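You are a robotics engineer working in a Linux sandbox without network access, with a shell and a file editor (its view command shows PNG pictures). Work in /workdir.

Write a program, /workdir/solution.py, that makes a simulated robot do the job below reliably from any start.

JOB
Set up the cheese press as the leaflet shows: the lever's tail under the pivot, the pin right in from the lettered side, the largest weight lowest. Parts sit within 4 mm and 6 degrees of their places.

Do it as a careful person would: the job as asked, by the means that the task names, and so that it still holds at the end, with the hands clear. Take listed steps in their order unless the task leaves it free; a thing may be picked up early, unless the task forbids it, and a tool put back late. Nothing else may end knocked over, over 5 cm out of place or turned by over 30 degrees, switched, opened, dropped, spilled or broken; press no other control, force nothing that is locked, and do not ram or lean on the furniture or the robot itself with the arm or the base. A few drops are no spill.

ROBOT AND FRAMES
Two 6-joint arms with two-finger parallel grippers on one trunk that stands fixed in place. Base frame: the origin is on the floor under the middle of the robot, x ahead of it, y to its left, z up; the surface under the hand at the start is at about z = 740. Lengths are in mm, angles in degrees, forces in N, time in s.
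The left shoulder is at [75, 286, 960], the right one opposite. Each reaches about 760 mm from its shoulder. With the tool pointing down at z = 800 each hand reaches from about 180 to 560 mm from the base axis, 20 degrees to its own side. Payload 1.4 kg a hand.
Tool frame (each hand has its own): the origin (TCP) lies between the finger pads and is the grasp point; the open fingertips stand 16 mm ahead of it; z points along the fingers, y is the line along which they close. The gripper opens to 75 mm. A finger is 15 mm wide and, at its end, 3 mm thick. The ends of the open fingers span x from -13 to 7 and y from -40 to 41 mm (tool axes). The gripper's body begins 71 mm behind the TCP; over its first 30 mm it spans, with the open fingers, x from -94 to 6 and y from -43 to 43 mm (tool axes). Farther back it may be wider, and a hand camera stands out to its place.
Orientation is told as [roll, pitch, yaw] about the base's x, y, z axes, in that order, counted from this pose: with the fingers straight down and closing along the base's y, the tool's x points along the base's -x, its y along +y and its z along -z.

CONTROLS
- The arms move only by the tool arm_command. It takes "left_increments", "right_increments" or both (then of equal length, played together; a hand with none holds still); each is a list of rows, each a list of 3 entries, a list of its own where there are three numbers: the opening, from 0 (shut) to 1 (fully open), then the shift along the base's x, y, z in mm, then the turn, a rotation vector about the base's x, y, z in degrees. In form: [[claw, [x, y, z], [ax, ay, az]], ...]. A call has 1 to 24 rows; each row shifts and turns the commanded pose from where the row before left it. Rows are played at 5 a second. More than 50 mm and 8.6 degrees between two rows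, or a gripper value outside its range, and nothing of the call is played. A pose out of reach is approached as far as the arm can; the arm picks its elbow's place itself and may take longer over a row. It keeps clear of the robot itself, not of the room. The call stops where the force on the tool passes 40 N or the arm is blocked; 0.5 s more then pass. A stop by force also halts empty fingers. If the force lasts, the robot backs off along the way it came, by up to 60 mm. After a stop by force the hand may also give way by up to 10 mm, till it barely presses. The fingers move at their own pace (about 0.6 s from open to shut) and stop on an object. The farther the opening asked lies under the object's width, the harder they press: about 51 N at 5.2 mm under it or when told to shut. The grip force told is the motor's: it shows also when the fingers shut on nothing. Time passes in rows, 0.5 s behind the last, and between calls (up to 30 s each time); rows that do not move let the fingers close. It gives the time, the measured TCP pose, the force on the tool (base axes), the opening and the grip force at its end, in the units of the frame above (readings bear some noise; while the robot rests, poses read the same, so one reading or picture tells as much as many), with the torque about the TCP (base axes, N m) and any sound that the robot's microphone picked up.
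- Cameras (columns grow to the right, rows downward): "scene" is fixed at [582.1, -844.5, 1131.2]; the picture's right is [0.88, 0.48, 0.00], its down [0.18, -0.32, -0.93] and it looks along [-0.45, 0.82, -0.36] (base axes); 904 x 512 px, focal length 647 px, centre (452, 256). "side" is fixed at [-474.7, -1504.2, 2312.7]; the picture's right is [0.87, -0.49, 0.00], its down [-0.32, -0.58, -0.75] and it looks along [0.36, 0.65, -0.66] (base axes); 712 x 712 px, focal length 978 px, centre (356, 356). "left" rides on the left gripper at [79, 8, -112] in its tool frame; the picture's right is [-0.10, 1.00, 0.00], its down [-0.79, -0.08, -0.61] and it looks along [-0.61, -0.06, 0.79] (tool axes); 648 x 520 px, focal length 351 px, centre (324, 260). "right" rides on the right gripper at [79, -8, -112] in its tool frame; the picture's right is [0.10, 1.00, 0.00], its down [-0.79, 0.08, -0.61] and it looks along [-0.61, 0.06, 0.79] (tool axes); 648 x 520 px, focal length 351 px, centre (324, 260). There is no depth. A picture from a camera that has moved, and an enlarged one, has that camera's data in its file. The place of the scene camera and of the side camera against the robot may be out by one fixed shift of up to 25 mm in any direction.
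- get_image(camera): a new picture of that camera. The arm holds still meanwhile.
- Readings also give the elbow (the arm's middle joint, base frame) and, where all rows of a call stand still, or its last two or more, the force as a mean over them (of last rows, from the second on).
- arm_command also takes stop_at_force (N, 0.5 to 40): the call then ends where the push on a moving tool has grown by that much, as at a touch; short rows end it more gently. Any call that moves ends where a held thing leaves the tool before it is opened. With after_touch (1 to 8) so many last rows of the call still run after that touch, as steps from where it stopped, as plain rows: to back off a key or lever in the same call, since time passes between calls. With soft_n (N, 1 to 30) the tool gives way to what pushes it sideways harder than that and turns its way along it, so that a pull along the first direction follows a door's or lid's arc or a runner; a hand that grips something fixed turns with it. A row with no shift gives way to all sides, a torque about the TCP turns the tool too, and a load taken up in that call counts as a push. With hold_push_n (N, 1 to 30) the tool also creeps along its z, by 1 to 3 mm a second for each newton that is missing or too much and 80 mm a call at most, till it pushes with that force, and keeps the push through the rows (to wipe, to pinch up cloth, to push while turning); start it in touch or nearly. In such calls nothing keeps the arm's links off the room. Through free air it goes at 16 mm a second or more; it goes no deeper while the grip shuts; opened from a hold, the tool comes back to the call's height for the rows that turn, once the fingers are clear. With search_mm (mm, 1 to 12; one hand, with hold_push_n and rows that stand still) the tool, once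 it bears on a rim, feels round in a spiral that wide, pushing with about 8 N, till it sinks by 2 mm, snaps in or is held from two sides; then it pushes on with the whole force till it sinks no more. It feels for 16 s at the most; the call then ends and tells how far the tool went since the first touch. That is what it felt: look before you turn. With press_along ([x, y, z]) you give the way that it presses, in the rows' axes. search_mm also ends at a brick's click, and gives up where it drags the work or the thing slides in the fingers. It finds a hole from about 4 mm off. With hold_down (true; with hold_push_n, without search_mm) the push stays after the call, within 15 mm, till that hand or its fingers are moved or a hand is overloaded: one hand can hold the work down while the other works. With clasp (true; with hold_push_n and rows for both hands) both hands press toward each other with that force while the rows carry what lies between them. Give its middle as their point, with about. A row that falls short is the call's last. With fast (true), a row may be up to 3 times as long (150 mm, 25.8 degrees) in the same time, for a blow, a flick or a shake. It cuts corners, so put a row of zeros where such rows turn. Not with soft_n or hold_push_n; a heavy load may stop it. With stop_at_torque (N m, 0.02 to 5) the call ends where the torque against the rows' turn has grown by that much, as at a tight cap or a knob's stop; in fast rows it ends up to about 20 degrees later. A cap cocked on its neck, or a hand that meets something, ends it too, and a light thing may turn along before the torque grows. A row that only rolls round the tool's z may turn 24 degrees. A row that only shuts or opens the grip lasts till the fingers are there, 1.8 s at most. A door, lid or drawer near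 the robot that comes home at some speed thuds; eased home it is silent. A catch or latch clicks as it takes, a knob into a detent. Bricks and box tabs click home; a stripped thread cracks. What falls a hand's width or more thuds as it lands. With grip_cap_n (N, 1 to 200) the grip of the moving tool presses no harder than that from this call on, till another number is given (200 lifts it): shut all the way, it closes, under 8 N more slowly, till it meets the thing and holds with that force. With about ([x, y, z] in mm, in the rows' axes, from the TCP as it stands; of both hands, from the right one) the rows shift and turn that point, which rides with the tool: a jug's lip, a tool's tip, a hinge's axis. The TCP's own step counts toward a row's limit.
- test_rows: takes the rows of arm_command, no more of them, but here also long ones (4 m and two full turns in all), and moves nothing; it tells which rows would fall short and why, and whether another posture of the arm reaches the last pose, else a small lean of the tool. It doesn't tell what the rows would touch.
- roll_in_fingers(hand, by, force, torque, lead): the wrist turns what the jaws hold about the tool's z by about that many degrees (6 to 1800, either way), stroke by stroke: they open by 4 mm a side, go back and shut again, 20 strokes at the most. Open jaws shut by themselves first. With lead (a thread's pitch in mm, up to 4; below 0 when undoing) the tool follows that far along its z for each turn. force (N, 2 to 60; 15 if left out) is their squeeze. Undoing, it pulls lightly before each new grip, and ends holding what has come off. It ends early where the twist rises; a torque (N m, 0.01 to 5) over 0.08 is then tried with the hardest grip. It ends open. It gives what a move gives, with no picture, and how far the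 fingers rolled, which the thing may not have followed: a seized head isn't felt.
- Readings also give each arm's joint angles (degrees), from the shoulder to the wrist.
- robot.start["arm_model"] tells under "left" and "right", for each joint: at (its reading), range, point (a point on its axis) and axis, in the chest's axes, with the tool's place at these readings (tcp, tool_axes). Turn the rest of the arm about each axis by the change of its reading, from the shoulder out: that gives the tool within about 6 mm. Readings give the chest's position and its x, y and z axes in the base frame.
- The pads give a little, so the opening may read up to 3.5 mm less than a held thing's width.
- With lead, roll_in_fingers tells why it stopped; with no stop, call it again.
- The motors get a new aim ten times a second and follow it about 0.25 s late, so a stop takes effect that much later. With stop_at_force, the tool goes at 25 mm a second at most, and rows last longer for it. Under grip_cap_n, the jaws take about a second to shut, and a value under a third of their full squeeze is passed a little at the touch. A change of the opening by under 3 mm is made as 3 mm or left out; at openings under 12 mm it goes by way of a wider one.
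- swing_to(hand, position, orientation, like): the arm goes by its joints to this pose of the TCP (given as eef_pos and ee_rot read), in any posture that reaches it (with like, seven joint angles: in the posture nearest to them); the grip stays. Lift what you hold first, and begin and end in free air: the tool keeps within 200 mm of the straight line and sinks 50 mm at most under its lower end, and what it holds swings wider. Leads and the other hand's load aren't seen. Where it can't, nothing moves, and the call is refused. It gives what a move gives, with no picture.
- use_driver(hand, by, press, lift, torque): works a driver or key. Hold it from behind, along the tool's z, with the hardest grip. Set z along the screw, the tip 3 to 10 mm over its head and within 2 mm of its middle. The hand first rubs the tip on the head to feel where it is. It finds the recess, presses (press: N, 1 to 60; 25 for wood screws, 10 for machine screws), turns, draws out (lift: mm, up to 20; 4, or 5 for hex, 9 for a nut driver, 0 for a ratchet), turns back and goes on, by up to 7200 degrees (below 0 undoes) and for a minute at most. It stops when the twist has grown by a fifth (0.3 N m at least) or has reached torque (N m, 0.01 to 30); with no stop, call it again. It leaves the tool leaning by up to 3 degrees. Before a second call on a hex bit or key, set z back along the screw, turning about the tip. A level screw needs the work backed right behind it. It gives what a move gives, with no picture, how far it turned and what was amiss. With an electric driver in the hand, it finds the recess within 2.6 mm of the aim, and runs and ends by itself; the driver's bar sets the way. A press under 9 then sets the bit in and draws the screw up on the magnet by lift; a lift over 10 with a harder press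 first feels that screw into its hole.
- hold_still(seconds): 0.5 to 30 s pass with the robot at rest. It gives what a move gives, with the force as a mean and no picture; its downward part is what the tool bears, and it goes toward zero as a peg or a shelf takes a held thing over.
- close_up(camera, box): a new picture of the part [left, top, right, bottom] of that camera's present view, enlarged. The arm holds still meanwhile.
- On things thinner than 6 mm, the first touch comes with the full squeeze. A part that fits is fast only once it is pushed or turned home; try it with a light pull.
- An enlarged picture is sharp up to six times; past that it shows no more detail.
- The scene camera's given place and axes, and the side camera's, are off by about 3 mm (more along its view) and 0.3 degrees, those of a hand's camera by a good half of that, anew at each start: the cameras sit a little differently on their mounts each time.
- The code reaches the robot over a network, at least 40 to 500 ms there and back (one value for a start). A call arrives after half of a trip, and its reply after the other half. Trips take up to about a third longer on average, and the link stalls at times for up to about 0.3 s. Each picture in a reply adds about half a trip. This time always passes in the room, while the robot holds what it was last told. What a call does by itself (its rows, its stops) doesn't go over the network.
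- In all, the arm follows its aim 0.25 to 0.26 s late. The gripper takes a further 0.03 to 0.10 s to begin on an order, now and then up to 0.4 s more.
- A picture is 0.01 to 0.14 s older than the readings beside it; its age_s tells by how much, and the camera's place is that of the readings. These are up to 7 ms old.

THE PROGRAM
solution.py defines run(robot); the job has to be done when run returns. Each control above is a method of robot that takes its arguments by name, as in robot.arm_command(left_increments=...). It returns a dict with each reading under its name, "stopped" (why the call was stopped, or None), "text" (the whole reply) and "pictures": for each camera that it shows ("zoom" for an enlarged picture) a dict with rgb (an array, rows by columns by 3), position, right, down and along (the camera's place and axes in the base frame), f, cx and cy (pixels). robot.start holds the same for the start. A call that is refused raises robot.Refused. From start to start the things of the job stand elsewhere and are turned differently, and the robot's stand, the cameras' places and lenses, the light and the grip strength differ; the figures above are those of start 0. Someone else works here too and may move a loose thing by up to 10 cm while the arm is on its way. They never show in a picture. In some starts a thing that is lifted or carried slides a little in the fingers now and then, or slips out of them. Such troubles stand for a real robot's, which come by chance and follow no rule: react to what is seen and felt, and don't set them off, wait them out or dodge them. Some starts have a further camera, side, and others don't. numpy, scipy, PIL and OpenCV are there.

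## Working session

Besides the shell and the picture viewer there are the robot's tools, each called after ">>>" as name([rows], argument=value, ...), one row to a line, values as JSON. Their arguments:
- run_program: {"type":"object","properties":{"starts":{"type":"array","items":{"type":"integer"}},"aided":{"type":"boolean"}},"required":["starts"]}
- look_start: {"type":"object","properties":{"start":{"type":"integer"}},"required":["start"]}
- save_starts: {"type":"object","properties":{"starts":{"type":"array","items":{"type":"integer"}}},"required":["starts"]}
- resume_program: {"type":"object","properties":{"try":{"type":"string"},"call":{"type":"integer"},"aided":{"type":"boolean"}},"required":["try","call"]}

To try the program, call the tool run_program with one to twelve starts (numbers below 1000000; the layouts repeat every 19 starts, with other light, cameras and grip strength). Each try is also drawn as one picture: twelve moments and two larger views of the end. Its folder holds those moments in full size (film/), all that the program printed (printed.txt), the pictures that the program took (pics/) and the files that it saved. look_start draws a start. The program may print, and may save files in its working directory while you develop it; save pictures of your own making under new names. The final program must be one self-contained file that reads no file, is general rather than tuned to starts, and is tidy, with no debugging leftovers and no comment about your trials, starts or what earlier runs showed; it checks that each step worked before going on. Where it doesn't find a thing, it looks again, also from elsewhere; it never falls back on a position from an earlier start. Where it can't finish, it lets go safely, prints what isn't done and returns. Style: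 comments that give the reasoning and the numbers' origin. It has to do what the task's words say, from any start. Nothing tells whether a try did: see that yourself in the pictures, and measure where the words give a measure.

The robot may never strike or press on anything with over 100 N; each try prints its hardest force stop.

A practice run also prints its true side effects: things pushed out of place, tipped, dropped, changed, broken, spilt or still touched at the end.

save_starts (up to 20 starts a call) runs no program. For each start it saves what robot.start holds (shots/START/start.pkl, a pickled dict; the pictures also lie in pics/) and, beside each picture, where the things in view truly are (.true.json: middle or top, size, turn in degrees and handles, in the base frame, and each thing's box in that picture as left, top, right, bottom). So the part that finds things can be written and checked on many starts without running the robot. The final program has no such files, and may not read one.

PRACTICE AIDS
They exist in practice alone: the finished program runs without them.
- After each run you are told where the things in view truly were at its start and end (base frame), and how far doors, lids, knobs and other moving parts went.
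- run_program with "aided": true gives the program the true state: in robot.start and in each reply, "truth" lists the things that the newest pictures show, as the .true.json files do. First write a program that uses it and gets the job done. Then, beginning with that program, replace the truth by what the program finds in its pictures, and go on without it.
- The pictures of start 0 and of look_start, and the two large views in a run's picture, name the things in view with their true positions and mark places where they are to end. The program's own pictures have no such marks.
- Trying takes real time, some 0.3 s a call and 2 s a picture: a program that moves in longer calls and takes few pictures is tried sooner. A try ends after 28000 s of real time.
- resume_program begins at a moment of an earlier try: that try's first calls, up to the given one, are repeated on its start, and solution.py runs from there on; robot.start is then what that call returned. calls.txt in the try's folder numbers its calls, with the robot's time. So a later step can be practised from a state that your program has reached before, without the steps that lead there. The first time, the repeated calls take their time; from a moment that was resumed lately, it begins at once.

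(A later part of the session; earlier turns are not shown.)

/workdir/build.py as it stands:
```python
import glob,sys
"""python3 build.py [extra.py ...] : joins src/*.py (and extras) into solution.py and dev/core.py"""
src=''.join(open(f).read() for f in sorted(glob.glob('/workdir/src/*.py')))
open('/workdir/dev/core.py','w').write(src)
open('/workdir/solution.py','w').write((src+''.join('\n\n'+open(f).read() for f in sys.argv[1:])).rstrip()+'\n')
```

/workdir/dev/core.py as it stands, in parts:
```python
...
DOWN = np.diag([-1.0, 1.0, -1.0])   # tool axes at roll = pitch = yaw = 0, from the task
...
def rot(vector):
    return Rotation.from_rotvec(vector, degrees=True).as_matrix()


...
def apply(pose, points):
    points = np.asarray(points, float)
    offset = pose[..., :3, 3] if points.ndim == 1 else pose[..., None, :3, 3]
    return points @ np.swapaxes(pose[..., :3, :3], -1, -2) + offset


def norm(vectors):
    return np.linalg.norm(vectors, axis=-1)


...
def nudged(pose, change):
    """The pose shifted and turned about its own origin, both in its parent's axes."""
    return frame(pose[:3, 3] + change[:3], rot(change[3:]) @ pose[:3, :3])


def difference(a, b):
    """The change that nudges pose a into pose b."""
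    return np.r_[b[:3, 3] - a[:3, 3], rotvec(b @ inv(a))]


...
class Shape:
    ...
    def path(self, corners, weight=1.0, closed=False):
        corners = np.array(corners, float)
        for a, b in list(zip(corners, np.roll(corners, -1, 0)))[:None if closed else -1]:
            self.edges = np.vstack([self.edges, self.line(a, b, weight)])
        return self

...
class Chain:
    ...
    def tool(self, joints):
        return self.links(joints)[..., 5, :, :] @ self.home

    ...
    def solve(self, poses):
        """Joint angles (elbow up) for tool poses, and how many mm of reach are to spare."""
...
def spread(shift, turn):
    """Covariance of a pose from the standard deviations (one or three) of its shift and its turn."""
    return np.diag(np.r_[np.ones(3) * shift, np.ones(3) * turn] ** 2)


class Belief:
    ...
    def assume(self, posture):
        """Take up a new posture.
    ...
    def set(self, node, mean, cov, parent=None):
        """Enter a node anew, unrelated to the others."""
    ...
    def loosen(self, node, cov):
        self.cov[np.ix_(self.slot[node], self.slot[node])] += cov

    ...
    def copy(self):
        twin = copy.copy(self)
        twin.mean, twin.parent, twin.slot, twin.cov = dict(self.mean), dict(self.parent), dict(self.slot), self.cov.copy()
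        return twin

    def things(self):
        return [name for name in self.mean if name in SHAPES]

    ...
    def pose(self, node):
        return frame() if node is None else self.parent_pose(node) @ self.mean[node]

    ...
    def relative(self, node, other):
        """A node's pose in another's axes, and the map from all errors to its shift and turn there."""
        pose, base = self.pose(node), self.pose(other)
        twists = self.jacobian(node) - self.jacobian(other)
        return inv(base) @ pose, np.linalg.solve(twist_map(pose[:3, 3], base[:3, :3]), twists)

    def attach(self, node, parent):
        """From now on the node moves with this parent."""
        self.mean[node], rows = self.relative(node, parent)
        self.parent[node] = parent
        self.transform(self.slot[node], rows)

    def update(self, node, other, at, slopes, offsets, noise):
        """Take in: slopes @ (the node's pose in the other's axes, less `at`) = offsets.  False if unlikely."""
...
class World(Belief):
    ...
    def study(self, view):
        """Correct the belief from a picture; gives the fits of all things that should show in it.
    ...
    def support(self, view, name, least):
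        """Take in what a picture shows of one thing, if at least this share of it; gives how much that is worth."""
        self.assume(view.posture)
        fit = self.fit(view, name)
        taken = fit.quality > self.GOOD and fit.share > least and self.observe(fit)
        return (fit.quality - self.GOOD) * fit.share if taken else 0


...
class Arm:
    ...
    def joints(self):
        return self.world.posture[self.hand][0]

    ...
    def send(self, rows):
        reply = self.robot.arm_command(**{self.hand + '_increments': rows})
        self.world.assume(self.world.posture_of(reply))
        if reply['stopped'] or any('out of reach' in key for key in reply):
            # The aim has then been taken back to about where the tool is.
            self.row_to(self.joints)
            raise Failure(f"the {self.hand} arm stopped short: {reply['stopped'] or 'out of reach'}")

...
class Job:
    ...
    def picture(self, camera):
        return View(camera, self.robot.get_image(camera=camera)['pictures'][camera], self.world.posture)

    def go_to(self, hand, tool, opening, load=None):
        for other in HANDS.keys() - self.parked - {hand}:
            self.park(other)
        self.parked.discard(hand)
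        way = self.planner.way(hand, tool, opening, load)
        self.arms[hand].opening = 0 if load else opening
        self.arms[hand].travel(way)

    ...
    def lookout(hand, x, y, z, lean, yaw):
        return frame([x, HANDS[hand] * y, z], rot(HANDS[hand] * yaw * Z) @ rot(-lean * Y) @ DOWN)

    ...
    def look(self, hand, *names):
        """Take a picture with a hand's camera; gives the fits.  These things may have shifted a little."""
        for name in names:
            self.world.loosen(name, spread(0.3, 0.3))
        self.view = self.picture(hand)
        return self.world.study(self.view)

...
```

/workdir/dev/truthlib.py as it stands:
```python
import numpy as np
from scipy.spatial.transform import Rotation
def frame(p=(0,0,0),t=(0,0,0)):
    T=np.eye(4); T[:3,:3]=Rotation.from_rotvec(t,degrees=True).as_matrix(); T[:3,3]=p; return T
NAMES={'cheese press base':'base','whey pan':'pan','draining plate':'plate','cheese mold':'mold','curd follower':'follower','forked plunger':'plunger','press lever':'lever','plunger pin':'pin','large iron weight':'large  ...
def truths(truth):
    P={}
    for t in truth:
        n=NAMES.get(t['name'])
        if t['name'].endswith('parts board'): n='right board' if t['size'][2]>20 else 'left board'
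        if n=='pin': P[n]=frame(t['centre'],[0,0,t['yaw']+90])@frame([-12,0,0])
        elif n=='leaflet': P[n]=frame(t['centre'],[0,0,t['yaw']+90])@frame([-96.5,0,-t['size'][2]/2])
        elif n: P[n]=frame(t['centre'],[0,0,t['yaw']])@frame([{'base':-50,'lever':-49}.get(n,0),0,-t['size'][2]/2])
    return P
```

```bash
cd /workdir/runs; echo S7; tail -5 010_start7/log.txt | cut -c1-700; echo S5; grep -A50 'bring mold' 010_start5/log.txt | grep -v ' move' | cut -c1-170; echo S9; grep -A50 'take lever' 010_start9/log.txt | cut -c1-170; echo S14; grep -A50 'take lever' 010_start14/log.txt | cut -c1-500 | tail -8
```

```text
S7
 166  54.4 c25 == take pan
 188  88.2 c26 STOP t: 88.2 | left_eef_pos: [208.9, 199.0, 831.0] | left_ee_rot: [-1.0, -2.5, -55.4] | left_wrist_force: [2.7, -2.2, 0.0] | left_torque: [0.01, 0.09, -0.05] | left_opening: 20.9 | left_gripper_force: 0.1 | left_joint angles: [37.0, -2.1, 0.0, 142.6, 37.4, 88.3, -18.3] | left_elbow: [67.9, 293.9, 1223.9] | left hand out of reach, approached as far as the arm can: row 16 (row 16: the arm would meet the robot's body; short by 7.0 mm and 1.0 degrees) | right_eef_pos: [260.5, -430.2, 999.8] | right_ee_rot: [-0.4, -0.3, -0.5] | right_wrist_force: [-1.7, 0.9, -0.4] | right_torque: [0.0, 0.02, 0.02] | right_opening: 75.1 | right_gripp
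 188  88.2 c26 FAIL in follow the left arm stopped short: out of reach
 188  88.2 c26 FAIL in take the left arm stopped short: out of reach
 188  88.2 c26 END
S5
 402 253.9 c98 == bring mold
 413 261.4 c101 look#38 r base:0.73 mold:0.61 plate:0.65 follo:0.72 rightB:0.88 pan:0.81 plung:0.49! leftB:0.67 holde:0.60 leafl:0.88 small:0.73 mediu:0.84
 413 261.4 c101    vs seat [ 3.2 -0.8 30.  -1.2 -1.5  0. ] truth-base [ 1.  -0.9 61.5] est-base [ 3.4 -0.4 61. ] F [-7.2, -5.9, -3.6]
 418 264.7 c103 look#39 r base:0.71 mold:0.60 follo:0.73 rightB:0.89 plate:0.68 pan:0.77 plung:0.57 leftB:0.67 holde:0.59 small:0.77
 418 264.7 c103    vs seat [-0.  -0.1 23.2 -0.4 -0.3  0. ] truth-base [-2.   0.1 54.5] est-base [ 0.1  0.3 54.2] F [-0.8, 1.0, -1.9]
 422 267.8 c105 look#40 r base:0.75 mold:0.60 follo:0.72 rightB:0.87 pan:0.77 plate:0.64 leftB:0.63 plung:0.68 holde:0.57 small:0.76
 422 267.8 c105    vs seat [-0.8  0.4 18.3  0.1  0.3  0. ] truth-base [-2.   0.1 49.5] est-base [-0.7  0.8 49.3] F [-0.1, -0.3, -0.5]
 427 270.8 c107 look#41 r base:0.72 mold:0.62 follo:0.71 rightB:0.88 plate:0.60 pan:0.82 leftB:0.67 plung:0.66 holde:0.57 small:0.00!
 427 270.8 c107    vs seat [-0.7 -0.3 17.4  0.   0.2  0. ] truth-base [-2.  -0.9 48.5] est-base [-0.6  0.1 48.4] F [-0.1, 0.1, -3.2]
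 431 273.6 c109 look#42 r base:0.74 mold:0.62 follo:0.73 rightB:0.88 plate:0.69 pan:0.82 plung:0.59 leftB:0.65 holde:0.62 small:0.00!
 431 273.6 c109    vs seat [ 3.2  2.2 21.3  0.4 -0.6  0. ] truth-base [ 2.   1.2 52.5] est-base [ 3.3  2.6 52.3] F [-2.4, -4.1, -4.7]
 436 276.6 c111 look#43 r base:0.74 mold:0.55 follo:0.71 rightB:0.87 pan:0.80 leftB:0.65 plate:0.62 holde:0.59 plung:0.69 small:0.77
 436 276.6 c111    vs seat [-3.4 -2.6 15.3 -0.4  0.5  0. ] truth-base [-4.  -2.9 46.5] est-base [-3.3 -2.4 46.3] F [4.5, 3.5, 3.5]
 444 280.4 c113 look#44 r base:0.65 mold:0.61 follo:0.73 rightB:0.88 pan:0.81 leftB:0.69 holde:0.59 plate:0.59 plung:0.65 small:0.79
 444 280.4 c113    vs seat [-3.8 -2.5 14.   0.2  0.7  0. ] truth-base [-5.  -3.  46.5] est-base [-3.8 -2.5 45. ] F [2.8, -0.4, 22.3]
 452 284.1 c115 look#45 r base:0.69 mold:0.57 follo:0.73 rightB:0.87 pan:0.80 leftB:0.68 holde:0.67 plate:0.62 plung:0.67 small:0.77
 452 284.1 c115    vs seat [-5.  -1.5 14.6  0.3  1.1  0. ] truth-base [-6.  -3.  46.5] est-base [-5.  -1.5 45.6] F [1.0, -3.2, 23.8]
 460 288.0 c117 look#46 r base:0.66 mold:0.57 follo:0.72 rightB:0.88 pan:0.79 leftB:0.66 plate:0.63 holde:0.68 plung:0.72 small:0.76
 460 288.0 c117    vs seat [-6.1 -1.3 14.8  0.6  1.3  0. ] truth-base [-7.  -3.  46.5] est-base [-6.1 -1.3 45.8] F [0.0, -3.7, 27.4]
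 466 291.3 c118 FAIL in bring the mold does not go in
 466 291.3 c118 END
S9
 505 341.4 c154 == take lever
 511 350.1 c156  move r dq [-63.4 -40.8  43.9   8.8  19.4  26.9] err mm [-0.9 -0.1 -0.3] q [ 0.01 -0.06  0.17 -0.    0.23  0.16] 
 513 354.3 c157  move l dq [ 17.3   6.   38.8 -75.   -5.6  18.6] err mm [-2.  -1.5 -2.2] q [ 0.32 -0.    0.64 -0.55  0.34  0.43] 
 514 354.3 c158 look#58 l leftB:0.90 lever:0.67 leafl:0.84 base:0.38!
 516 357.5 c159  move l dq [ 0.1  5.3  0.9 -6.1  0.1 -0.3] err mm [0.9 1.2 0.9] q [ 0.   -0.04 -0.22  0.17  0.25 -0.43] 
 517 357.5 c160 look#59 l lever:0.70 leftB:0.91 leafl:0.86 base:0.41!
 519 360.7 c161  move l dq [ 0.3  4.8  1.4 -6.2  0.3  0.4] err mm [-0.1 -0.3 -0.1] q [-0.06 -0.05  0.2  -0.31 -0.25 -0.07] 
 520 360.7 c162 look#60 l leftB:0.90 lever:0.67 leafl:0.87 base:0.49!
 522 362.7 c163  grip 0 -> 15.4
 526 366.7 c164  move l dq [-0.1 -9.6 -3.3 12.9 -0.  -0. ] err mm [0.2 1.1 0.9] q [-0.19 -0.03 -0.29  0.43 -0.03 -0.08] 
 527 366.7 c165 look#61 l leftB:0.92 lever:0.78 leafl:0.86 base:0.42!
 527 366.7 c165    in hand off [ 0.1  0.1  0.5 -1.3 -0.3  0.6]
 527 366.7 c165 PLAN lever left cost 1.5 home pad [39.9 -0.2 20. ] lean 30
 527 366.7 c165 == bring lever
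 540 377.7 c168  move l dq [ 51.2  40.9 -94.9  61.9 -16.8 -31.7] err mm [ 0.7  0.1 -0.4] q [ 0.04 -0.09  0.25 -0.28  0.31 -0.12] 
 541 377.7 c169 look#62 l rightB:0.84 lever:0.70 leafl:0.87 base:0.92 holde:0.73 pin:0.37! small:0.72
 541 377.7 c169    vs seat [34.1  3.5 47.1  0.9  0.4  0.9] truth-base [ 37.2   2.1 184.5] est-base [ 35.4   2.2 185.6] F [-4.7, 2.7, -2.7]
 544 380.3 c170  move l dq [-0.  -0.8  4.  -2.8 -1.  -0.1] err mm [ 0.9  2.5 -2. ] q [-0.19  0.05  0.26  0.04  0.28  0.08] 
 545 380.3 c171 look#63 l rightB:0.84 leafl:0.86 lever:0.61 base:0.92 holde:0.73 pin:0.37! plung:0.84 small:0.70
 545 380.3 c171    vs seat [32.9 -0.3 33.  -0.1  0.6  0.7] truth-base [ 37.   -1.9 169.5] est-base [ 34.1  -1.7 171.5] F [3.2, -2.9, -1.8]
 548 382.7 c172  move l dq [-0.  -0.4  1.7 -1.9 -0.4  0. ] err mm [-1.1 -0.4 -0.5] q [ 0.02 -0.08  0.27 -0.16 -0.19  0.53] 
 549 382.7 c173 look#64 l rightB:0.83 leafl:0.87 lever:0.62 base:0.93 plung:0.86 holde:0.72 pin:0.37! small:0.63
 549 382.7 c173    vs seat [35.6 -0.9 28.4 -0.4 -0.1  1.1] truth-base [ 38.9  -2.  165.5] est-base [ 36.8  -2.6 166.9] F [8.1, -7.2, 0.3]
 552 384.9 c174  move l dq [-0.   0.  -0.2  0.2  0.2 -0.6] err mm [ 1.1 -0.3  1. ] q [-0.01  0.31 -0.77  0.42  0.08 -0.29] 
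 553 384.9 c175 look#65 l rightB:0.85 leafl:0.86 lever:0.61 base:0.92 plung:0.88 holde:0.72 pin:0.37! small:0.66
 553 384.9 c175    vs seat [35.6  1.3 31.   0.3 -0.2  0.4] truth-base [ 39.   -1.  168.5] est-base [ 36.9  -0.3 169.3] F [-6.3, 4.6, -4.6]
 556 387.2 c176  move l dq [-0.   0.   0.4 -0.1 -0.1  0.1] err mm [ 0.  -0.5 -0.5] q [-0.05  0.12 -0.06 -0.06 -0.29 -0.  ] 
 557 387.2 c177 look#66 l rightB:0.83 lever:0.63 leafl:0.86 base:0.92 plung:0.82 holde:0.73 pin:0.44! small:0.68
 557 387.2 c177    vs seat [35.6 -0.  28.6 -0.1 -0.1  0.3] truth-base [ 38.9  -2.  166.5] est-base [ 36.9  -1.6 166.9] F [-8.5, 5.2, -2.9]
 559 389.5 c178  move l dq [-0.  -0.  -0.1  0.1  0.2  0.1] err mm [-1.8  2.3  2.2] q [-0.   -0.22 -0.23  0.94  0.14 -0.12] 
 561 389.5 c179 look#67 l rightB:0.83 leafl:0.86 lever:0.63 base:0.92 plung:0.80 holde:0.73 pin:0.39! small:0.63
 561 389.5 c179    vs seat [32.5 -1.6 30.4 -0.3  0.5  0.6] truth-base [ 35.9  -2.8 167.5] est-base [ 33.7  -3.2 168.9] F [8.3, -7.2, 0.5]
 566 393.0 c180  move l dq [ -1.3  -4.8  14.9 -13.2  -3.6  -0.6] err mm [-0.2 -5.   2.7] q [ 0.17 -0.19  0.1  -0.97 -0.77  0.46] 
 567 393.0 c181 look#68 l plung:0.55 rightB:0.67 leafl:0.82 lever:0.22! base:0.77 holde:0.72 pin:0.41! small:0.58
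 567 393.0 c181 FAIL in watch the lever has slipped
 567 393.0 c181 FAIL in bring the lever has slipped
 567 393.0 c181 END
S14
 638 435.1 c180 look#66 l lever:0.75 leftB:0.93 leafl:0.87
 640 438.6 c181  move l dq [ 0.1  4.5  1.  -5.7  0.   0. ] err mm [0.6 0.5 0.1] q [-0.06 -0.    0.05 -0.25  0.04  0.07] 
 641 438.6 c182 look#67 l lever:0.72 leftB:0.91 leafl:0.84
 643 440.9 c183  grip 0 -> 15.4
 646 443.6 c184 STOP t: 443.6 | left_eef_pos: [388.9, 352.8, 813.1] | left_ee_rot: [1.6, -28.8, -0.9] | left_wrist_force: [-0.2, -0.1, -3.7] | left_torque: [-0.03, -0.03, -0.01] | left_opening: 0.0 | left_gripper_force: 44.0 | left_joint angles: [-9.6, 11.6, 0.0, 135.7, 4.0, 86.5, -9.3] | left_elbow: [132.0, 311.9, 1219.0] | right_eef_pos: [257.2, -440.7, 1001.3] | right_ee_rot: [-0.5, -4.2, -0.9] | right_wrist_force: [1.3, 0.2, -0.3] | right_torque: [-0.02, -0.04, 0.0] | right_opening: 75.0 | r
 646 443.6 c184 FAIL in follow the left arm stopped short: stopped in row 10 (left hand): the held thing left the tool; the commanded pose is now the measured one
 646 443.6 c184 FAIL in take the left arm stopped short: stopped in row 10 (left hand): the held thing left the tool; the commanded pose is now the measured one
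 646 443.6 c184 END
```

```bash
cd /workdir; grep -o "commanded[^|]*" runs/010_start7/log.txt | head; grep STOP runs/010_start7/log.txt | cut -c600-; cat > dev/exp1.py <<'E'
import pickle,sys
sys.path.insert(0,'/workdir/dev')
from truthlib import truths
def run(robot):
    np.set_printoptions(suppress=True,precision=2,linewidth=200)
    job=Job(robot); w=job.world; P=truths(robot.start['truth']); rng=np.random.default_rng(int(abs(robot.start['left_eef_pos'][1])*10))
    for n in ('base','left board','right board'): w.set(n,P[n],spread(1,.3))
    for n in P:
        if n not in w.mean and n!='leaflet': w.set(n,P[n],spread(2,2))
    log=open('log.txt','w'); data=[]
    hand='right'; arm=job.arms[hand]; c=arm.chain
    job.parked.add('right')
    for lk in job.LOOKOUTS[:1]+job.LOOKOUTS[2:]:
        job.go_to(hand,job.lookout(hand,*lk),75); v=job.picture(hand); w.support(v,hand,0)
        for n in ('mold','follower','right board','base'):
            t=w.copy(); t.loosen(n,spread(4,.5))
            if t.support(v,n,.2): vars(w).update(vars(t))
        w.study(v)
    p=apply(w.pose('base'),[30,0,130]); d=p-c.points[0]; yaw=np.degrees(np.arctan2(d[1],d[0])); lean=np.clip((norm(d[:2])-380)/4,0,40)
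    job.go_to(hand,frame(p,rot(yaw*Z)@rot(-lean*Y)@DOWN),40); job.look(hand); job.look(hand)
    for n in w.things():
        if n!='base': w.attach(n,'base')
    q0=c.solve(arm.aim)[0]; print('q0',q0,'lean',lean,file=log)
    def rows(qs):
        out=[]
        for q in qs:
            T=c.tool(q); s=difference(arm.aim,T); arm.aim=T; out.append([40/75,s[:3].tolist(),s[3:].tolist()])
        return out
    def ease(a,b,n): return [a+(b-a)*(1-np.cos(np.pi*k/n))/2 for k in range(1,n+1)]
    def lin(a,b,n): return [a+(b-a)*k/n for k in range(1,n+1)]
    def measure(tag,q,qs):
        qs=list(qs)
        while qs: arm.send(rows(qs[:24])); qs=qs[24:]
        w.loosen(hand,spread(1.5,.3)); v=job.picture(hand); w.assume(v.posture)
        ok=[w.support(v,n,.05)>0 for n in ('base','right board','left board')]
        T=B@w.relative(hand,'base')[0]
        data.append((tag,q,T,arm.joints.copy(),ok)); pickle.dump((data,c,q0),open('data.pkl','wb'))
    B=w.pose('base')
    H=np.array([.5,-1.3,-1.2,2.5,1.3,1.3])
    def target():
        return c.solve(nudged(c.tool(q0),np.r_[rng.uniform(-1.5,1.5,3),rng.uniform(-.4,.4,3)]))[0]
    q=q0
    def shake(t,amp,n,per):
        out=[]; last=t
        for k in range(n):
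            nxt=t+amp*(1-k/n)*(-1)**k; out+=lin(last,nxt,per); last=nxt
        return out+lin(last,t,per)
    A=np.array([.35,-.8,-.6,1.0,.9,.9])
    for rep in range(9):
        for tag in ('hook slow','hook fast','hook linear','shake2','shake1','plain'):
            t=target()
            if tag=='hook slow': qs=ease(q,t+H,4)+ease(t+H,t,12)
            if tag=='hook fast': qs=ease(q,t+H,3)+ease(t+H,t,3)
            if tag=='hook linear': qs=ease(q,t+H,3)+lin(t+H,t,10)
            if tag=='shake2': qs=shake(t,A,8,2)
            if tag=='shake1': qs=shake(t,1.3*A,16,1)
            if tag=='plain': qs=ease(q,t,3)
            measure(tag,t,qs+[t]*3); q=t
            if rep<3 and tag=='hook slow': measure('wait',t,[t]*10)
E
python3 build.py dev/exp1.py
```

```text
.0, 0.02, 0.02] | right_opening: 75.1 | right_gripp
```

>>> run_program(starts=[5,9,2], aided=true)

```text
start 5: the program crashed; ended at 35 s after 13 calls; force stops 0; side effects: none; picture: runs/011_start5/film.png
truly, at the start (base frame, mm): cheese press base middle [446.0, 40.0, 832.0], turned -1.0 degrees; whey pan middle [371.0, 383.0, 759.0], turned -93.0 degrees; draining plate middle [504.0, 275.0, 757.0], turned 174.0 degrees; cheese mold middle [325.0, -166.0, 784.0], turned -12.0 degrees; curd follower middle [485.0, -155.0, 768.0], turned -90.0 degrees; forked plunger middle [570.0, -155.0, 788.0], turned -90.0 degrees; press lever middle [451.0, 494.0, 787.0], turned -3.0 degrees; plunger pin middle [357.0, -267.0, 759.0], turned -90.0 degrees; large iron weight middle [435.0, -267.0, 757.0], turned -90.0 degrees; medium iron weight middle [505.0, -267.0, 757.0], turned -90.0 degrees; small iron weight middle [584.0, -277.0, 757.0], turned -49.0 degrees; cheese press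 parts board middle [455.0, -205.0, 752.0], turned -90.0 degrees; cheese press parts board middle [448.0, 409.0, 749.0], turned -93.0 degrees; blue t-shirt middle [635.0, -466.0, 768.0], its own corners (two of the hem, then the upper outer ends) [[572.0, -448.0, 742.0], [601.0, -535.0, 742.0], [631.0, -562.0, 741.0], [591.0, -383.0, 741.0]], the middle of its top edge [735.0, -487.0, 742.0], 20% lying open
truly, at the end (base frame, mm): cheese press base middle [446.0, 40.0, 832.0], turned -1.0 degrees; whey pan middle [371.0, 383.0, 759.0], turned -93.0 degrees; draining plate middle [504.0, 275.0, 757.0], turned 174.0 degrees; cheese mold middle [325.0, -166.0, 784.0], turned -12.0 degrees; curd follower middle [485.0, -155.0, 768.0], turned -90.0 degrees; forked plunger middle [570.0, -155.0, 788.0], turned -90.0 degrees; press lever middle [451.0, 494.0, 787.0], turned -3.0 degrees; plunger pin middle [357.0, -267.0, 759.0], turned -90.0 degrees; large iron weight middle [435.0, -267.0, 757.0], turned -90.0 degrees; medium iron weight middle [505.0, -267.0, 757.0], turned -90.0 degrees; small iron weight middle [584.0, -277.0, 757.0], turned -49.0 degrees; cheese press parts board middle [455.0, -205.0, 752.0], turned -90.0 degrees; cheese press leaflet middle [725.0, 27.0, 873.0], turned -89.0 degrees; cheese press parts board middle [448.0, 409.0, 749.0], turned -93.0 degrees
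Traceback (most recent call last):
  File "solution.py", line 1659, in run
    measure(tag,t,qs+[t]*3); q=t
    ~~~~~~~^^^^^^^^^^^^^^^^
  File "solution.py", line 1638, in measure
    data.append((tag,q,T,arm.joints.copy(),ok)); pickle.dump((data,c,q0),open('data.pkl','wb'))
                                                 ~~~~~~~~~~~^^^^^^^^^^^^^^^^^^^^^^^^^^^^^^^^^^^
_pickle.PicklingError: Can't pickle <class '<run_path>.Chain'>: import of module '<run_path>' failed

start 9: the program crashed; ended at 33 s after 14 calls; force stops 0; side effects: none; picture: runs/011_start9/film.png
truly, at the start (base frame, mm): cheese press base middle [430.0, -45.0, 832.0], turned -87.0 degrees; whey pan middle [322.0, 238.0, 759.0], turned -91.0 degrees; draining plate middle [477.0, 236.0, 760.0], turned -91.0 degrees; cheese mold middle [320.0, -310.0, 784.0], turned -90.0 degrees; curd follower middle [435.0, -305.0, 768.0], turned -90.0 degrees; forked plunger middle [528.0, -335.0, 788.0], turned 19.0 degrees; press lever middle [398.0, 352.0, 787.0], turned -1.0 degrees; plunger pin middle [307.0, -417.0, 759.0], turned -90.0 degrees; large iron weight middle [385.0, -417.0, 757.0], turned -90.0 degrees; medium iron weight middle [457.0, -404.0, 757.0], turned 77.0 degrees; small iron weight middle [528.0, -413.0, 757.0], turned -94.0 degrees; cheese press parts board middle [398.0, 267.0, 749.0], turned -91.0 degrees; cheese press parts board middle [405.0, -355.0, 752.0], turned -90.0 degrees
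truly, at the end (base frame, mm): cheese press base middle [430.0, -45.0, 832.0], turned -87.0 degrees; whey pan middle [322.0, 238.0, 759.0], turned -91.0 degrees; draining plate middle [477.0, 236.0, 760.0], turned -91.0 degrees; cheese mold middle [320.0, -310.0, 784.0], turned -90.0 degrees; curd follower middle [435.0, -305.0, 768.0], turned -90.0 degrees; forked plunger middle [528.0, -335.0, 788.0], turned 19.0 degrees; press lever middle [398.0, 352.0, 787.0], turned -1.0 degrees; plunger pin middle [307.0, -417.0, 759.0], turned -90.0 degrees; large iron weight middle [385.0, -417.0, 757.0], turned -90.0 degrees; medium iron weight middle [457.0, -404.0, 757.0], turned 77.0 degrees; small iron weight middle [528.0, -413.0, 757.0], turned -94.0 degrees; cheese press leaflet middle [684.0, -80.0, 873.0], turned -95.0 degrees; cheese press parts board middle [398.0, 267.0, 749.0], turned -91.0 degrees; cheese press parts board middle [405.0, -355.0, 752.0], turned -90.0 degrees
Traceback (most recent call last):
  File "solution.py", line 1659, in run
    measure(tag,t,qs+[t]*3); q=t
    ~~~~~~~^^^^^^^^^^^^^^^^
  File "solution.py", line 1638, in measure
    data.append((tag,q,T,arm.joints.copy(),ok)); pickle.dump((data,c,q0),open('data.pkl','wb'))
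                                                 ~~~~~~~~~~~^^^^^^^^^^^^^^^^^^^^^^^^^^^^^^^^^^^
_pickle.PicklingError: Can't pickle <class '<run_path>.Chain'>: import of module '<run_path>' failed

start 2: the program crashed; ended at 33 s after 14 calls; force stops 0; side effects: none; picture: runs/011_start2/film.png
truly, at the start (base frame, mm): cheese press base middle [506.0, -51.0, 832.0], turned -88.0 degrees; whey pan middle [419.0, 237.0, 759.0], turned -92.0 degrees; draining plate middle [574.0, 232.0, 760.0], turned -92.0 degrees; cheese mold middle [391.0, -301.0, 784.0], turned 35.0 degrees; curd follower middle [551.0, -282.0, 768.0], turned 108.0 degrees; forked plunger middle [650.0, -343.0, 788.0], turned -26.0 degrees; press lever middle [497.0, 350.0, 787.0], turned -2.0 degrees; plunger pin middle [407.0, -417.0, 759.0], turned -90.0 degrees; large iron weight middle [485.0, -417.0, 757.0], turned -90.0 degrees; medium iron weight middle [555.0, -417.0, 757.0], turned -90.0 degrees; small iron weight middle [644.0, -435.0, 757.0], turned 148.0 degrees; cheese press parts board middle [495.0, 265.0, 749.0], turned -92.0 degrees; cheese press parts board middle [505.0, -355.0, 752.0], turned -90.0 degrees
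truly, at the end (base frame, mm): cheese press base middle [506.0, -51.0, 832.0], turned -88.0 degrees; whey pan middle [419.0, 237.0, 759.0], turned -92.0 degrees; draining plate middle [574.0, 232.0, 760.0], turned -92.0 degrees; cheese mold middle [391.0, -301.0, 784.0], turned 35.0 degrees; curd follower middle [551.0, -282.0, 768.0], turned 108.0 degrees; forked plunger middle [650.0, -343.0, 788.0], turned -26.0 degrees; press lever middle [497.0, 350.0, 787.0], turned -2.0 degrees; plunger pin middle [407.0, -417.0, 759.0], turned -90.0 degrees; large iron weight middle [485.0, -417.0, 757.0], turned -90.0 degrees; medium iron weight middle [555.0, -417.0, 757.0], turned -90.0 degrees; small iron weight middle [644.0, -435.0, 757.0], turned 148.0 degrees; cheese press leaflet middle [773.0, 14.0, 873.0], turned -92.0 degrees; cheese press parts board middle [495.0, 265.0, 749.0], turned -92.0 degrees; cheese press parts board middle [505.0, -355.0, 752.0], turned -90.0 degrees
Traceback (most recent call last):
  File "solution.py", line 1659, in run
    measure(tag,t,qs+[t]*3); q=t
    ~~~~~~~^^^^^^^^^^^^^^^^
  File "solution.py", line 1638, in measure
    data.append((tag,q,T,arm.joints.copy(),ok)); pickle.dump((data,c,q0),open('data.pkl','wb'))
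                                                 ~~~~~~~~~~~^^^^^^^^^^^^^^^^^^^^^^^^^^^^^^^^^^^
_pickle.PicklingError: Can't pickle <class '<run_path>.Chain'>: import of module '<run_path>' failed
```

```bash
cd /workdir && wc -l src/*.py dev/*.py | tail -60 && cat build.py && cat dev/exp1.py
```

```text
   264 src/a_geometry.py
   169 src/b_models.py
    75 src/c_chain.py
   198 src/d_view.py
   179 src/e_belief.py
   139 src/f_world.py
    99 src/g_press.py
   169 src/h_planner.py
    85 src/i_arm.py
   222 src/j_job.py
  1599 dev/core.py
    44 dev/dv.py
     6 dev/ed.py
    59 dev/exp1.py
    35 dev/explore.py
    72 dev/geo.py
    61 dev/hooks.py
   158 dev/meas.py
    11 dev/mont.py
    14 dev/t1.py
    12 dev/t10.py
    15 dev/t11.py
    11 dev/t12.py
     6 dev/t13.py
     8 dev/t14.py
    36 dev/t15.py
    19 dev/t16.py
    37 dev/t17.py
    18 dev/t18.py
     8 dev/t19.py
    11 dev/t2.py
     8 dev/t20.py
    12 dev/t21.py
    25 dev/t22.py
    31 dev/t3.py
    14 dev/t30.py
    20 dev/t31.py
    30 dev/t32.py
    12 dev/t33.py
    20 dev/t34.py
    35 dev/t35.py
    18 dev/t36.py
    20 dev/t37.py
    18 dev/t38.py
    38 dev/t4.py
    17 dev/t5.py
     6 dev/t6.py
    37 dev/t7.py
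    18 dev/t8.py
     8 dev/t9.py
    14 dev/truthlib.py
  4240 total
import glob,sys
"""python3 build.py [extra.py ...] : joins src/*.py (and extras) into solution.py and dev/core.py"""
src=''.join(open(f).read() for f in sorted(glob.glob('/workdir/src/*.py')))
open('/workdir/dev/core.py','w').write(src)
open('/workdir/solution.py','w').write((src+''.join('\n\n'+open(f).read() for f in sys.argv[1:])).rstrip()+'\n')
import pickle,sys
sys.path.insert(0,'/workdir/dev')
from truthlib import truths
def run(robot):
    np.set_printoptions(suppress=True,precision=2,linewidth=200)
    job=Job(robot); w=job.world; P=truths(robot.start['truth']); rng=np.random.default_rng(int(abs(robot.start['left_eef_pos'][1])*10))
    for n in ('base','left board','right board'): w.set(n,P[n],spread(1,.3))
    for n in P:
        if n not in w.mean and n!='leaflet': w.set(n,P[n],spread(2,2))
    log=open('log.txt','w'); data=[]
    hand='right'; arm=job.arms[hand]; c=arm.chain
    job.parked.add('right')
    for lk in job.LOOKOUTS[:1]+job.LOOKOUTS[2:]:
        job.go_to(hand,job.lookout(hand,*lk),75); v=job.picture(hand); w.support(v,hand,0)
        for n in ('mold','follower','right board','base'):
            t=w.copy(); t.loosen(n,spread(4,.5))
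            if t.support(v,n,.2): vars(w).update(vars(t))
        w.study(v)
    p=apply(w.pose('base'),[30,0,130]); d=p-c.points[0]; yaw=np.degrees(np.arctan2(d[1],d[0])); lean=np.clip((norm(d[:2])-380)/4,0,40)
    job.go_to(hand,frame(p,rot(yaw*Z)@rot(-lean*Y)@DOWN),40); job.look(hand); job.look(hand)
    for n in w.things():
        if n!='base': w.attach(n,'base')
    q0=c.solve(arm.aim)[0]; print('q0',q0,'lean',lean,file=log)
    def rows(qs):
        out=[]
        for q in qs:
            T=c.tool(q); s=difference(arm.aim,T); arm.aim=T; out.append([40/75,s[:3].tolist(),s[3:].tolist()])
        return out
    def ease(a,b,n): return [a+(b-a)*(1-np.cos(np.pi*k/n))/2 for k in range(1,n+1)]
    def lin(a,b,n): return [a+(b-a)*k/n for k in range(1,n+1)]
    def measure(tag,q,qs):
        qs=list(qs)
        while qs: arm.send(rows(qs[:24])); qs=qs[24:]
        w.loosen(hand,spread(1.5,.3)); v=job.picture(hand); w.assume(v.posture)
        ok=[w.support(v,n,.05)>0 for n in ('base','right board','left board')]
        T=B@w.relative(hand,'base')[0]
        data.append((tag,q,T,arm.joints.copy(),ok)); pickle.dump((data,c,q0),open('data.pkl','wb'))
    B=w.pose('base')
    H=np.array([.5,-1.3,-1.2,2.5,1.3,1.3])
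    def target():
        return c.solve(nudged(c.tool(q0),np.r_[rng.uniform(-1.5,1.5,3),rng.uniform(-.4,.4,3)]))[0]
    q=q0
    def shake(t,amp,n,per):
        out=[]; last=t
        for k in range(n):
            nxt=t+amp*(1-k/n)*(-1)**k; out+=lin(last,nxt,per); last=nxt
        return out+lin(last,t,per)
    A=np.array([.35,-.8,-.6,1.0,.9,.9])
    for rep in range(9):
        for tag in ('hook slow','hook fast','hook linear','shake2','shake1','plain'):
            t=target()
            if tag=='hook slow': qs=ease(q,t+H,4)+ease(t+H,t,12)
            if tag=='hook fast': qs=ease(q,t+H,3)+ease(t+H,t,3)
            if tag=='hook linear': qs=ease(q,t+H,3)+lin(t+H,t,10)
            if tag=='shake2': qs=shake(t,A,8,2)
            if tag=='shake1': qs=shake(t,1.3*A,16,1)
            if tag=='plain': qs=ease(q,t,3)
            measure(tag,t,qs+[t]*3); q=t
            if rep<3 and tag=='hook slow': measure('wait',t,[t]*10)
```

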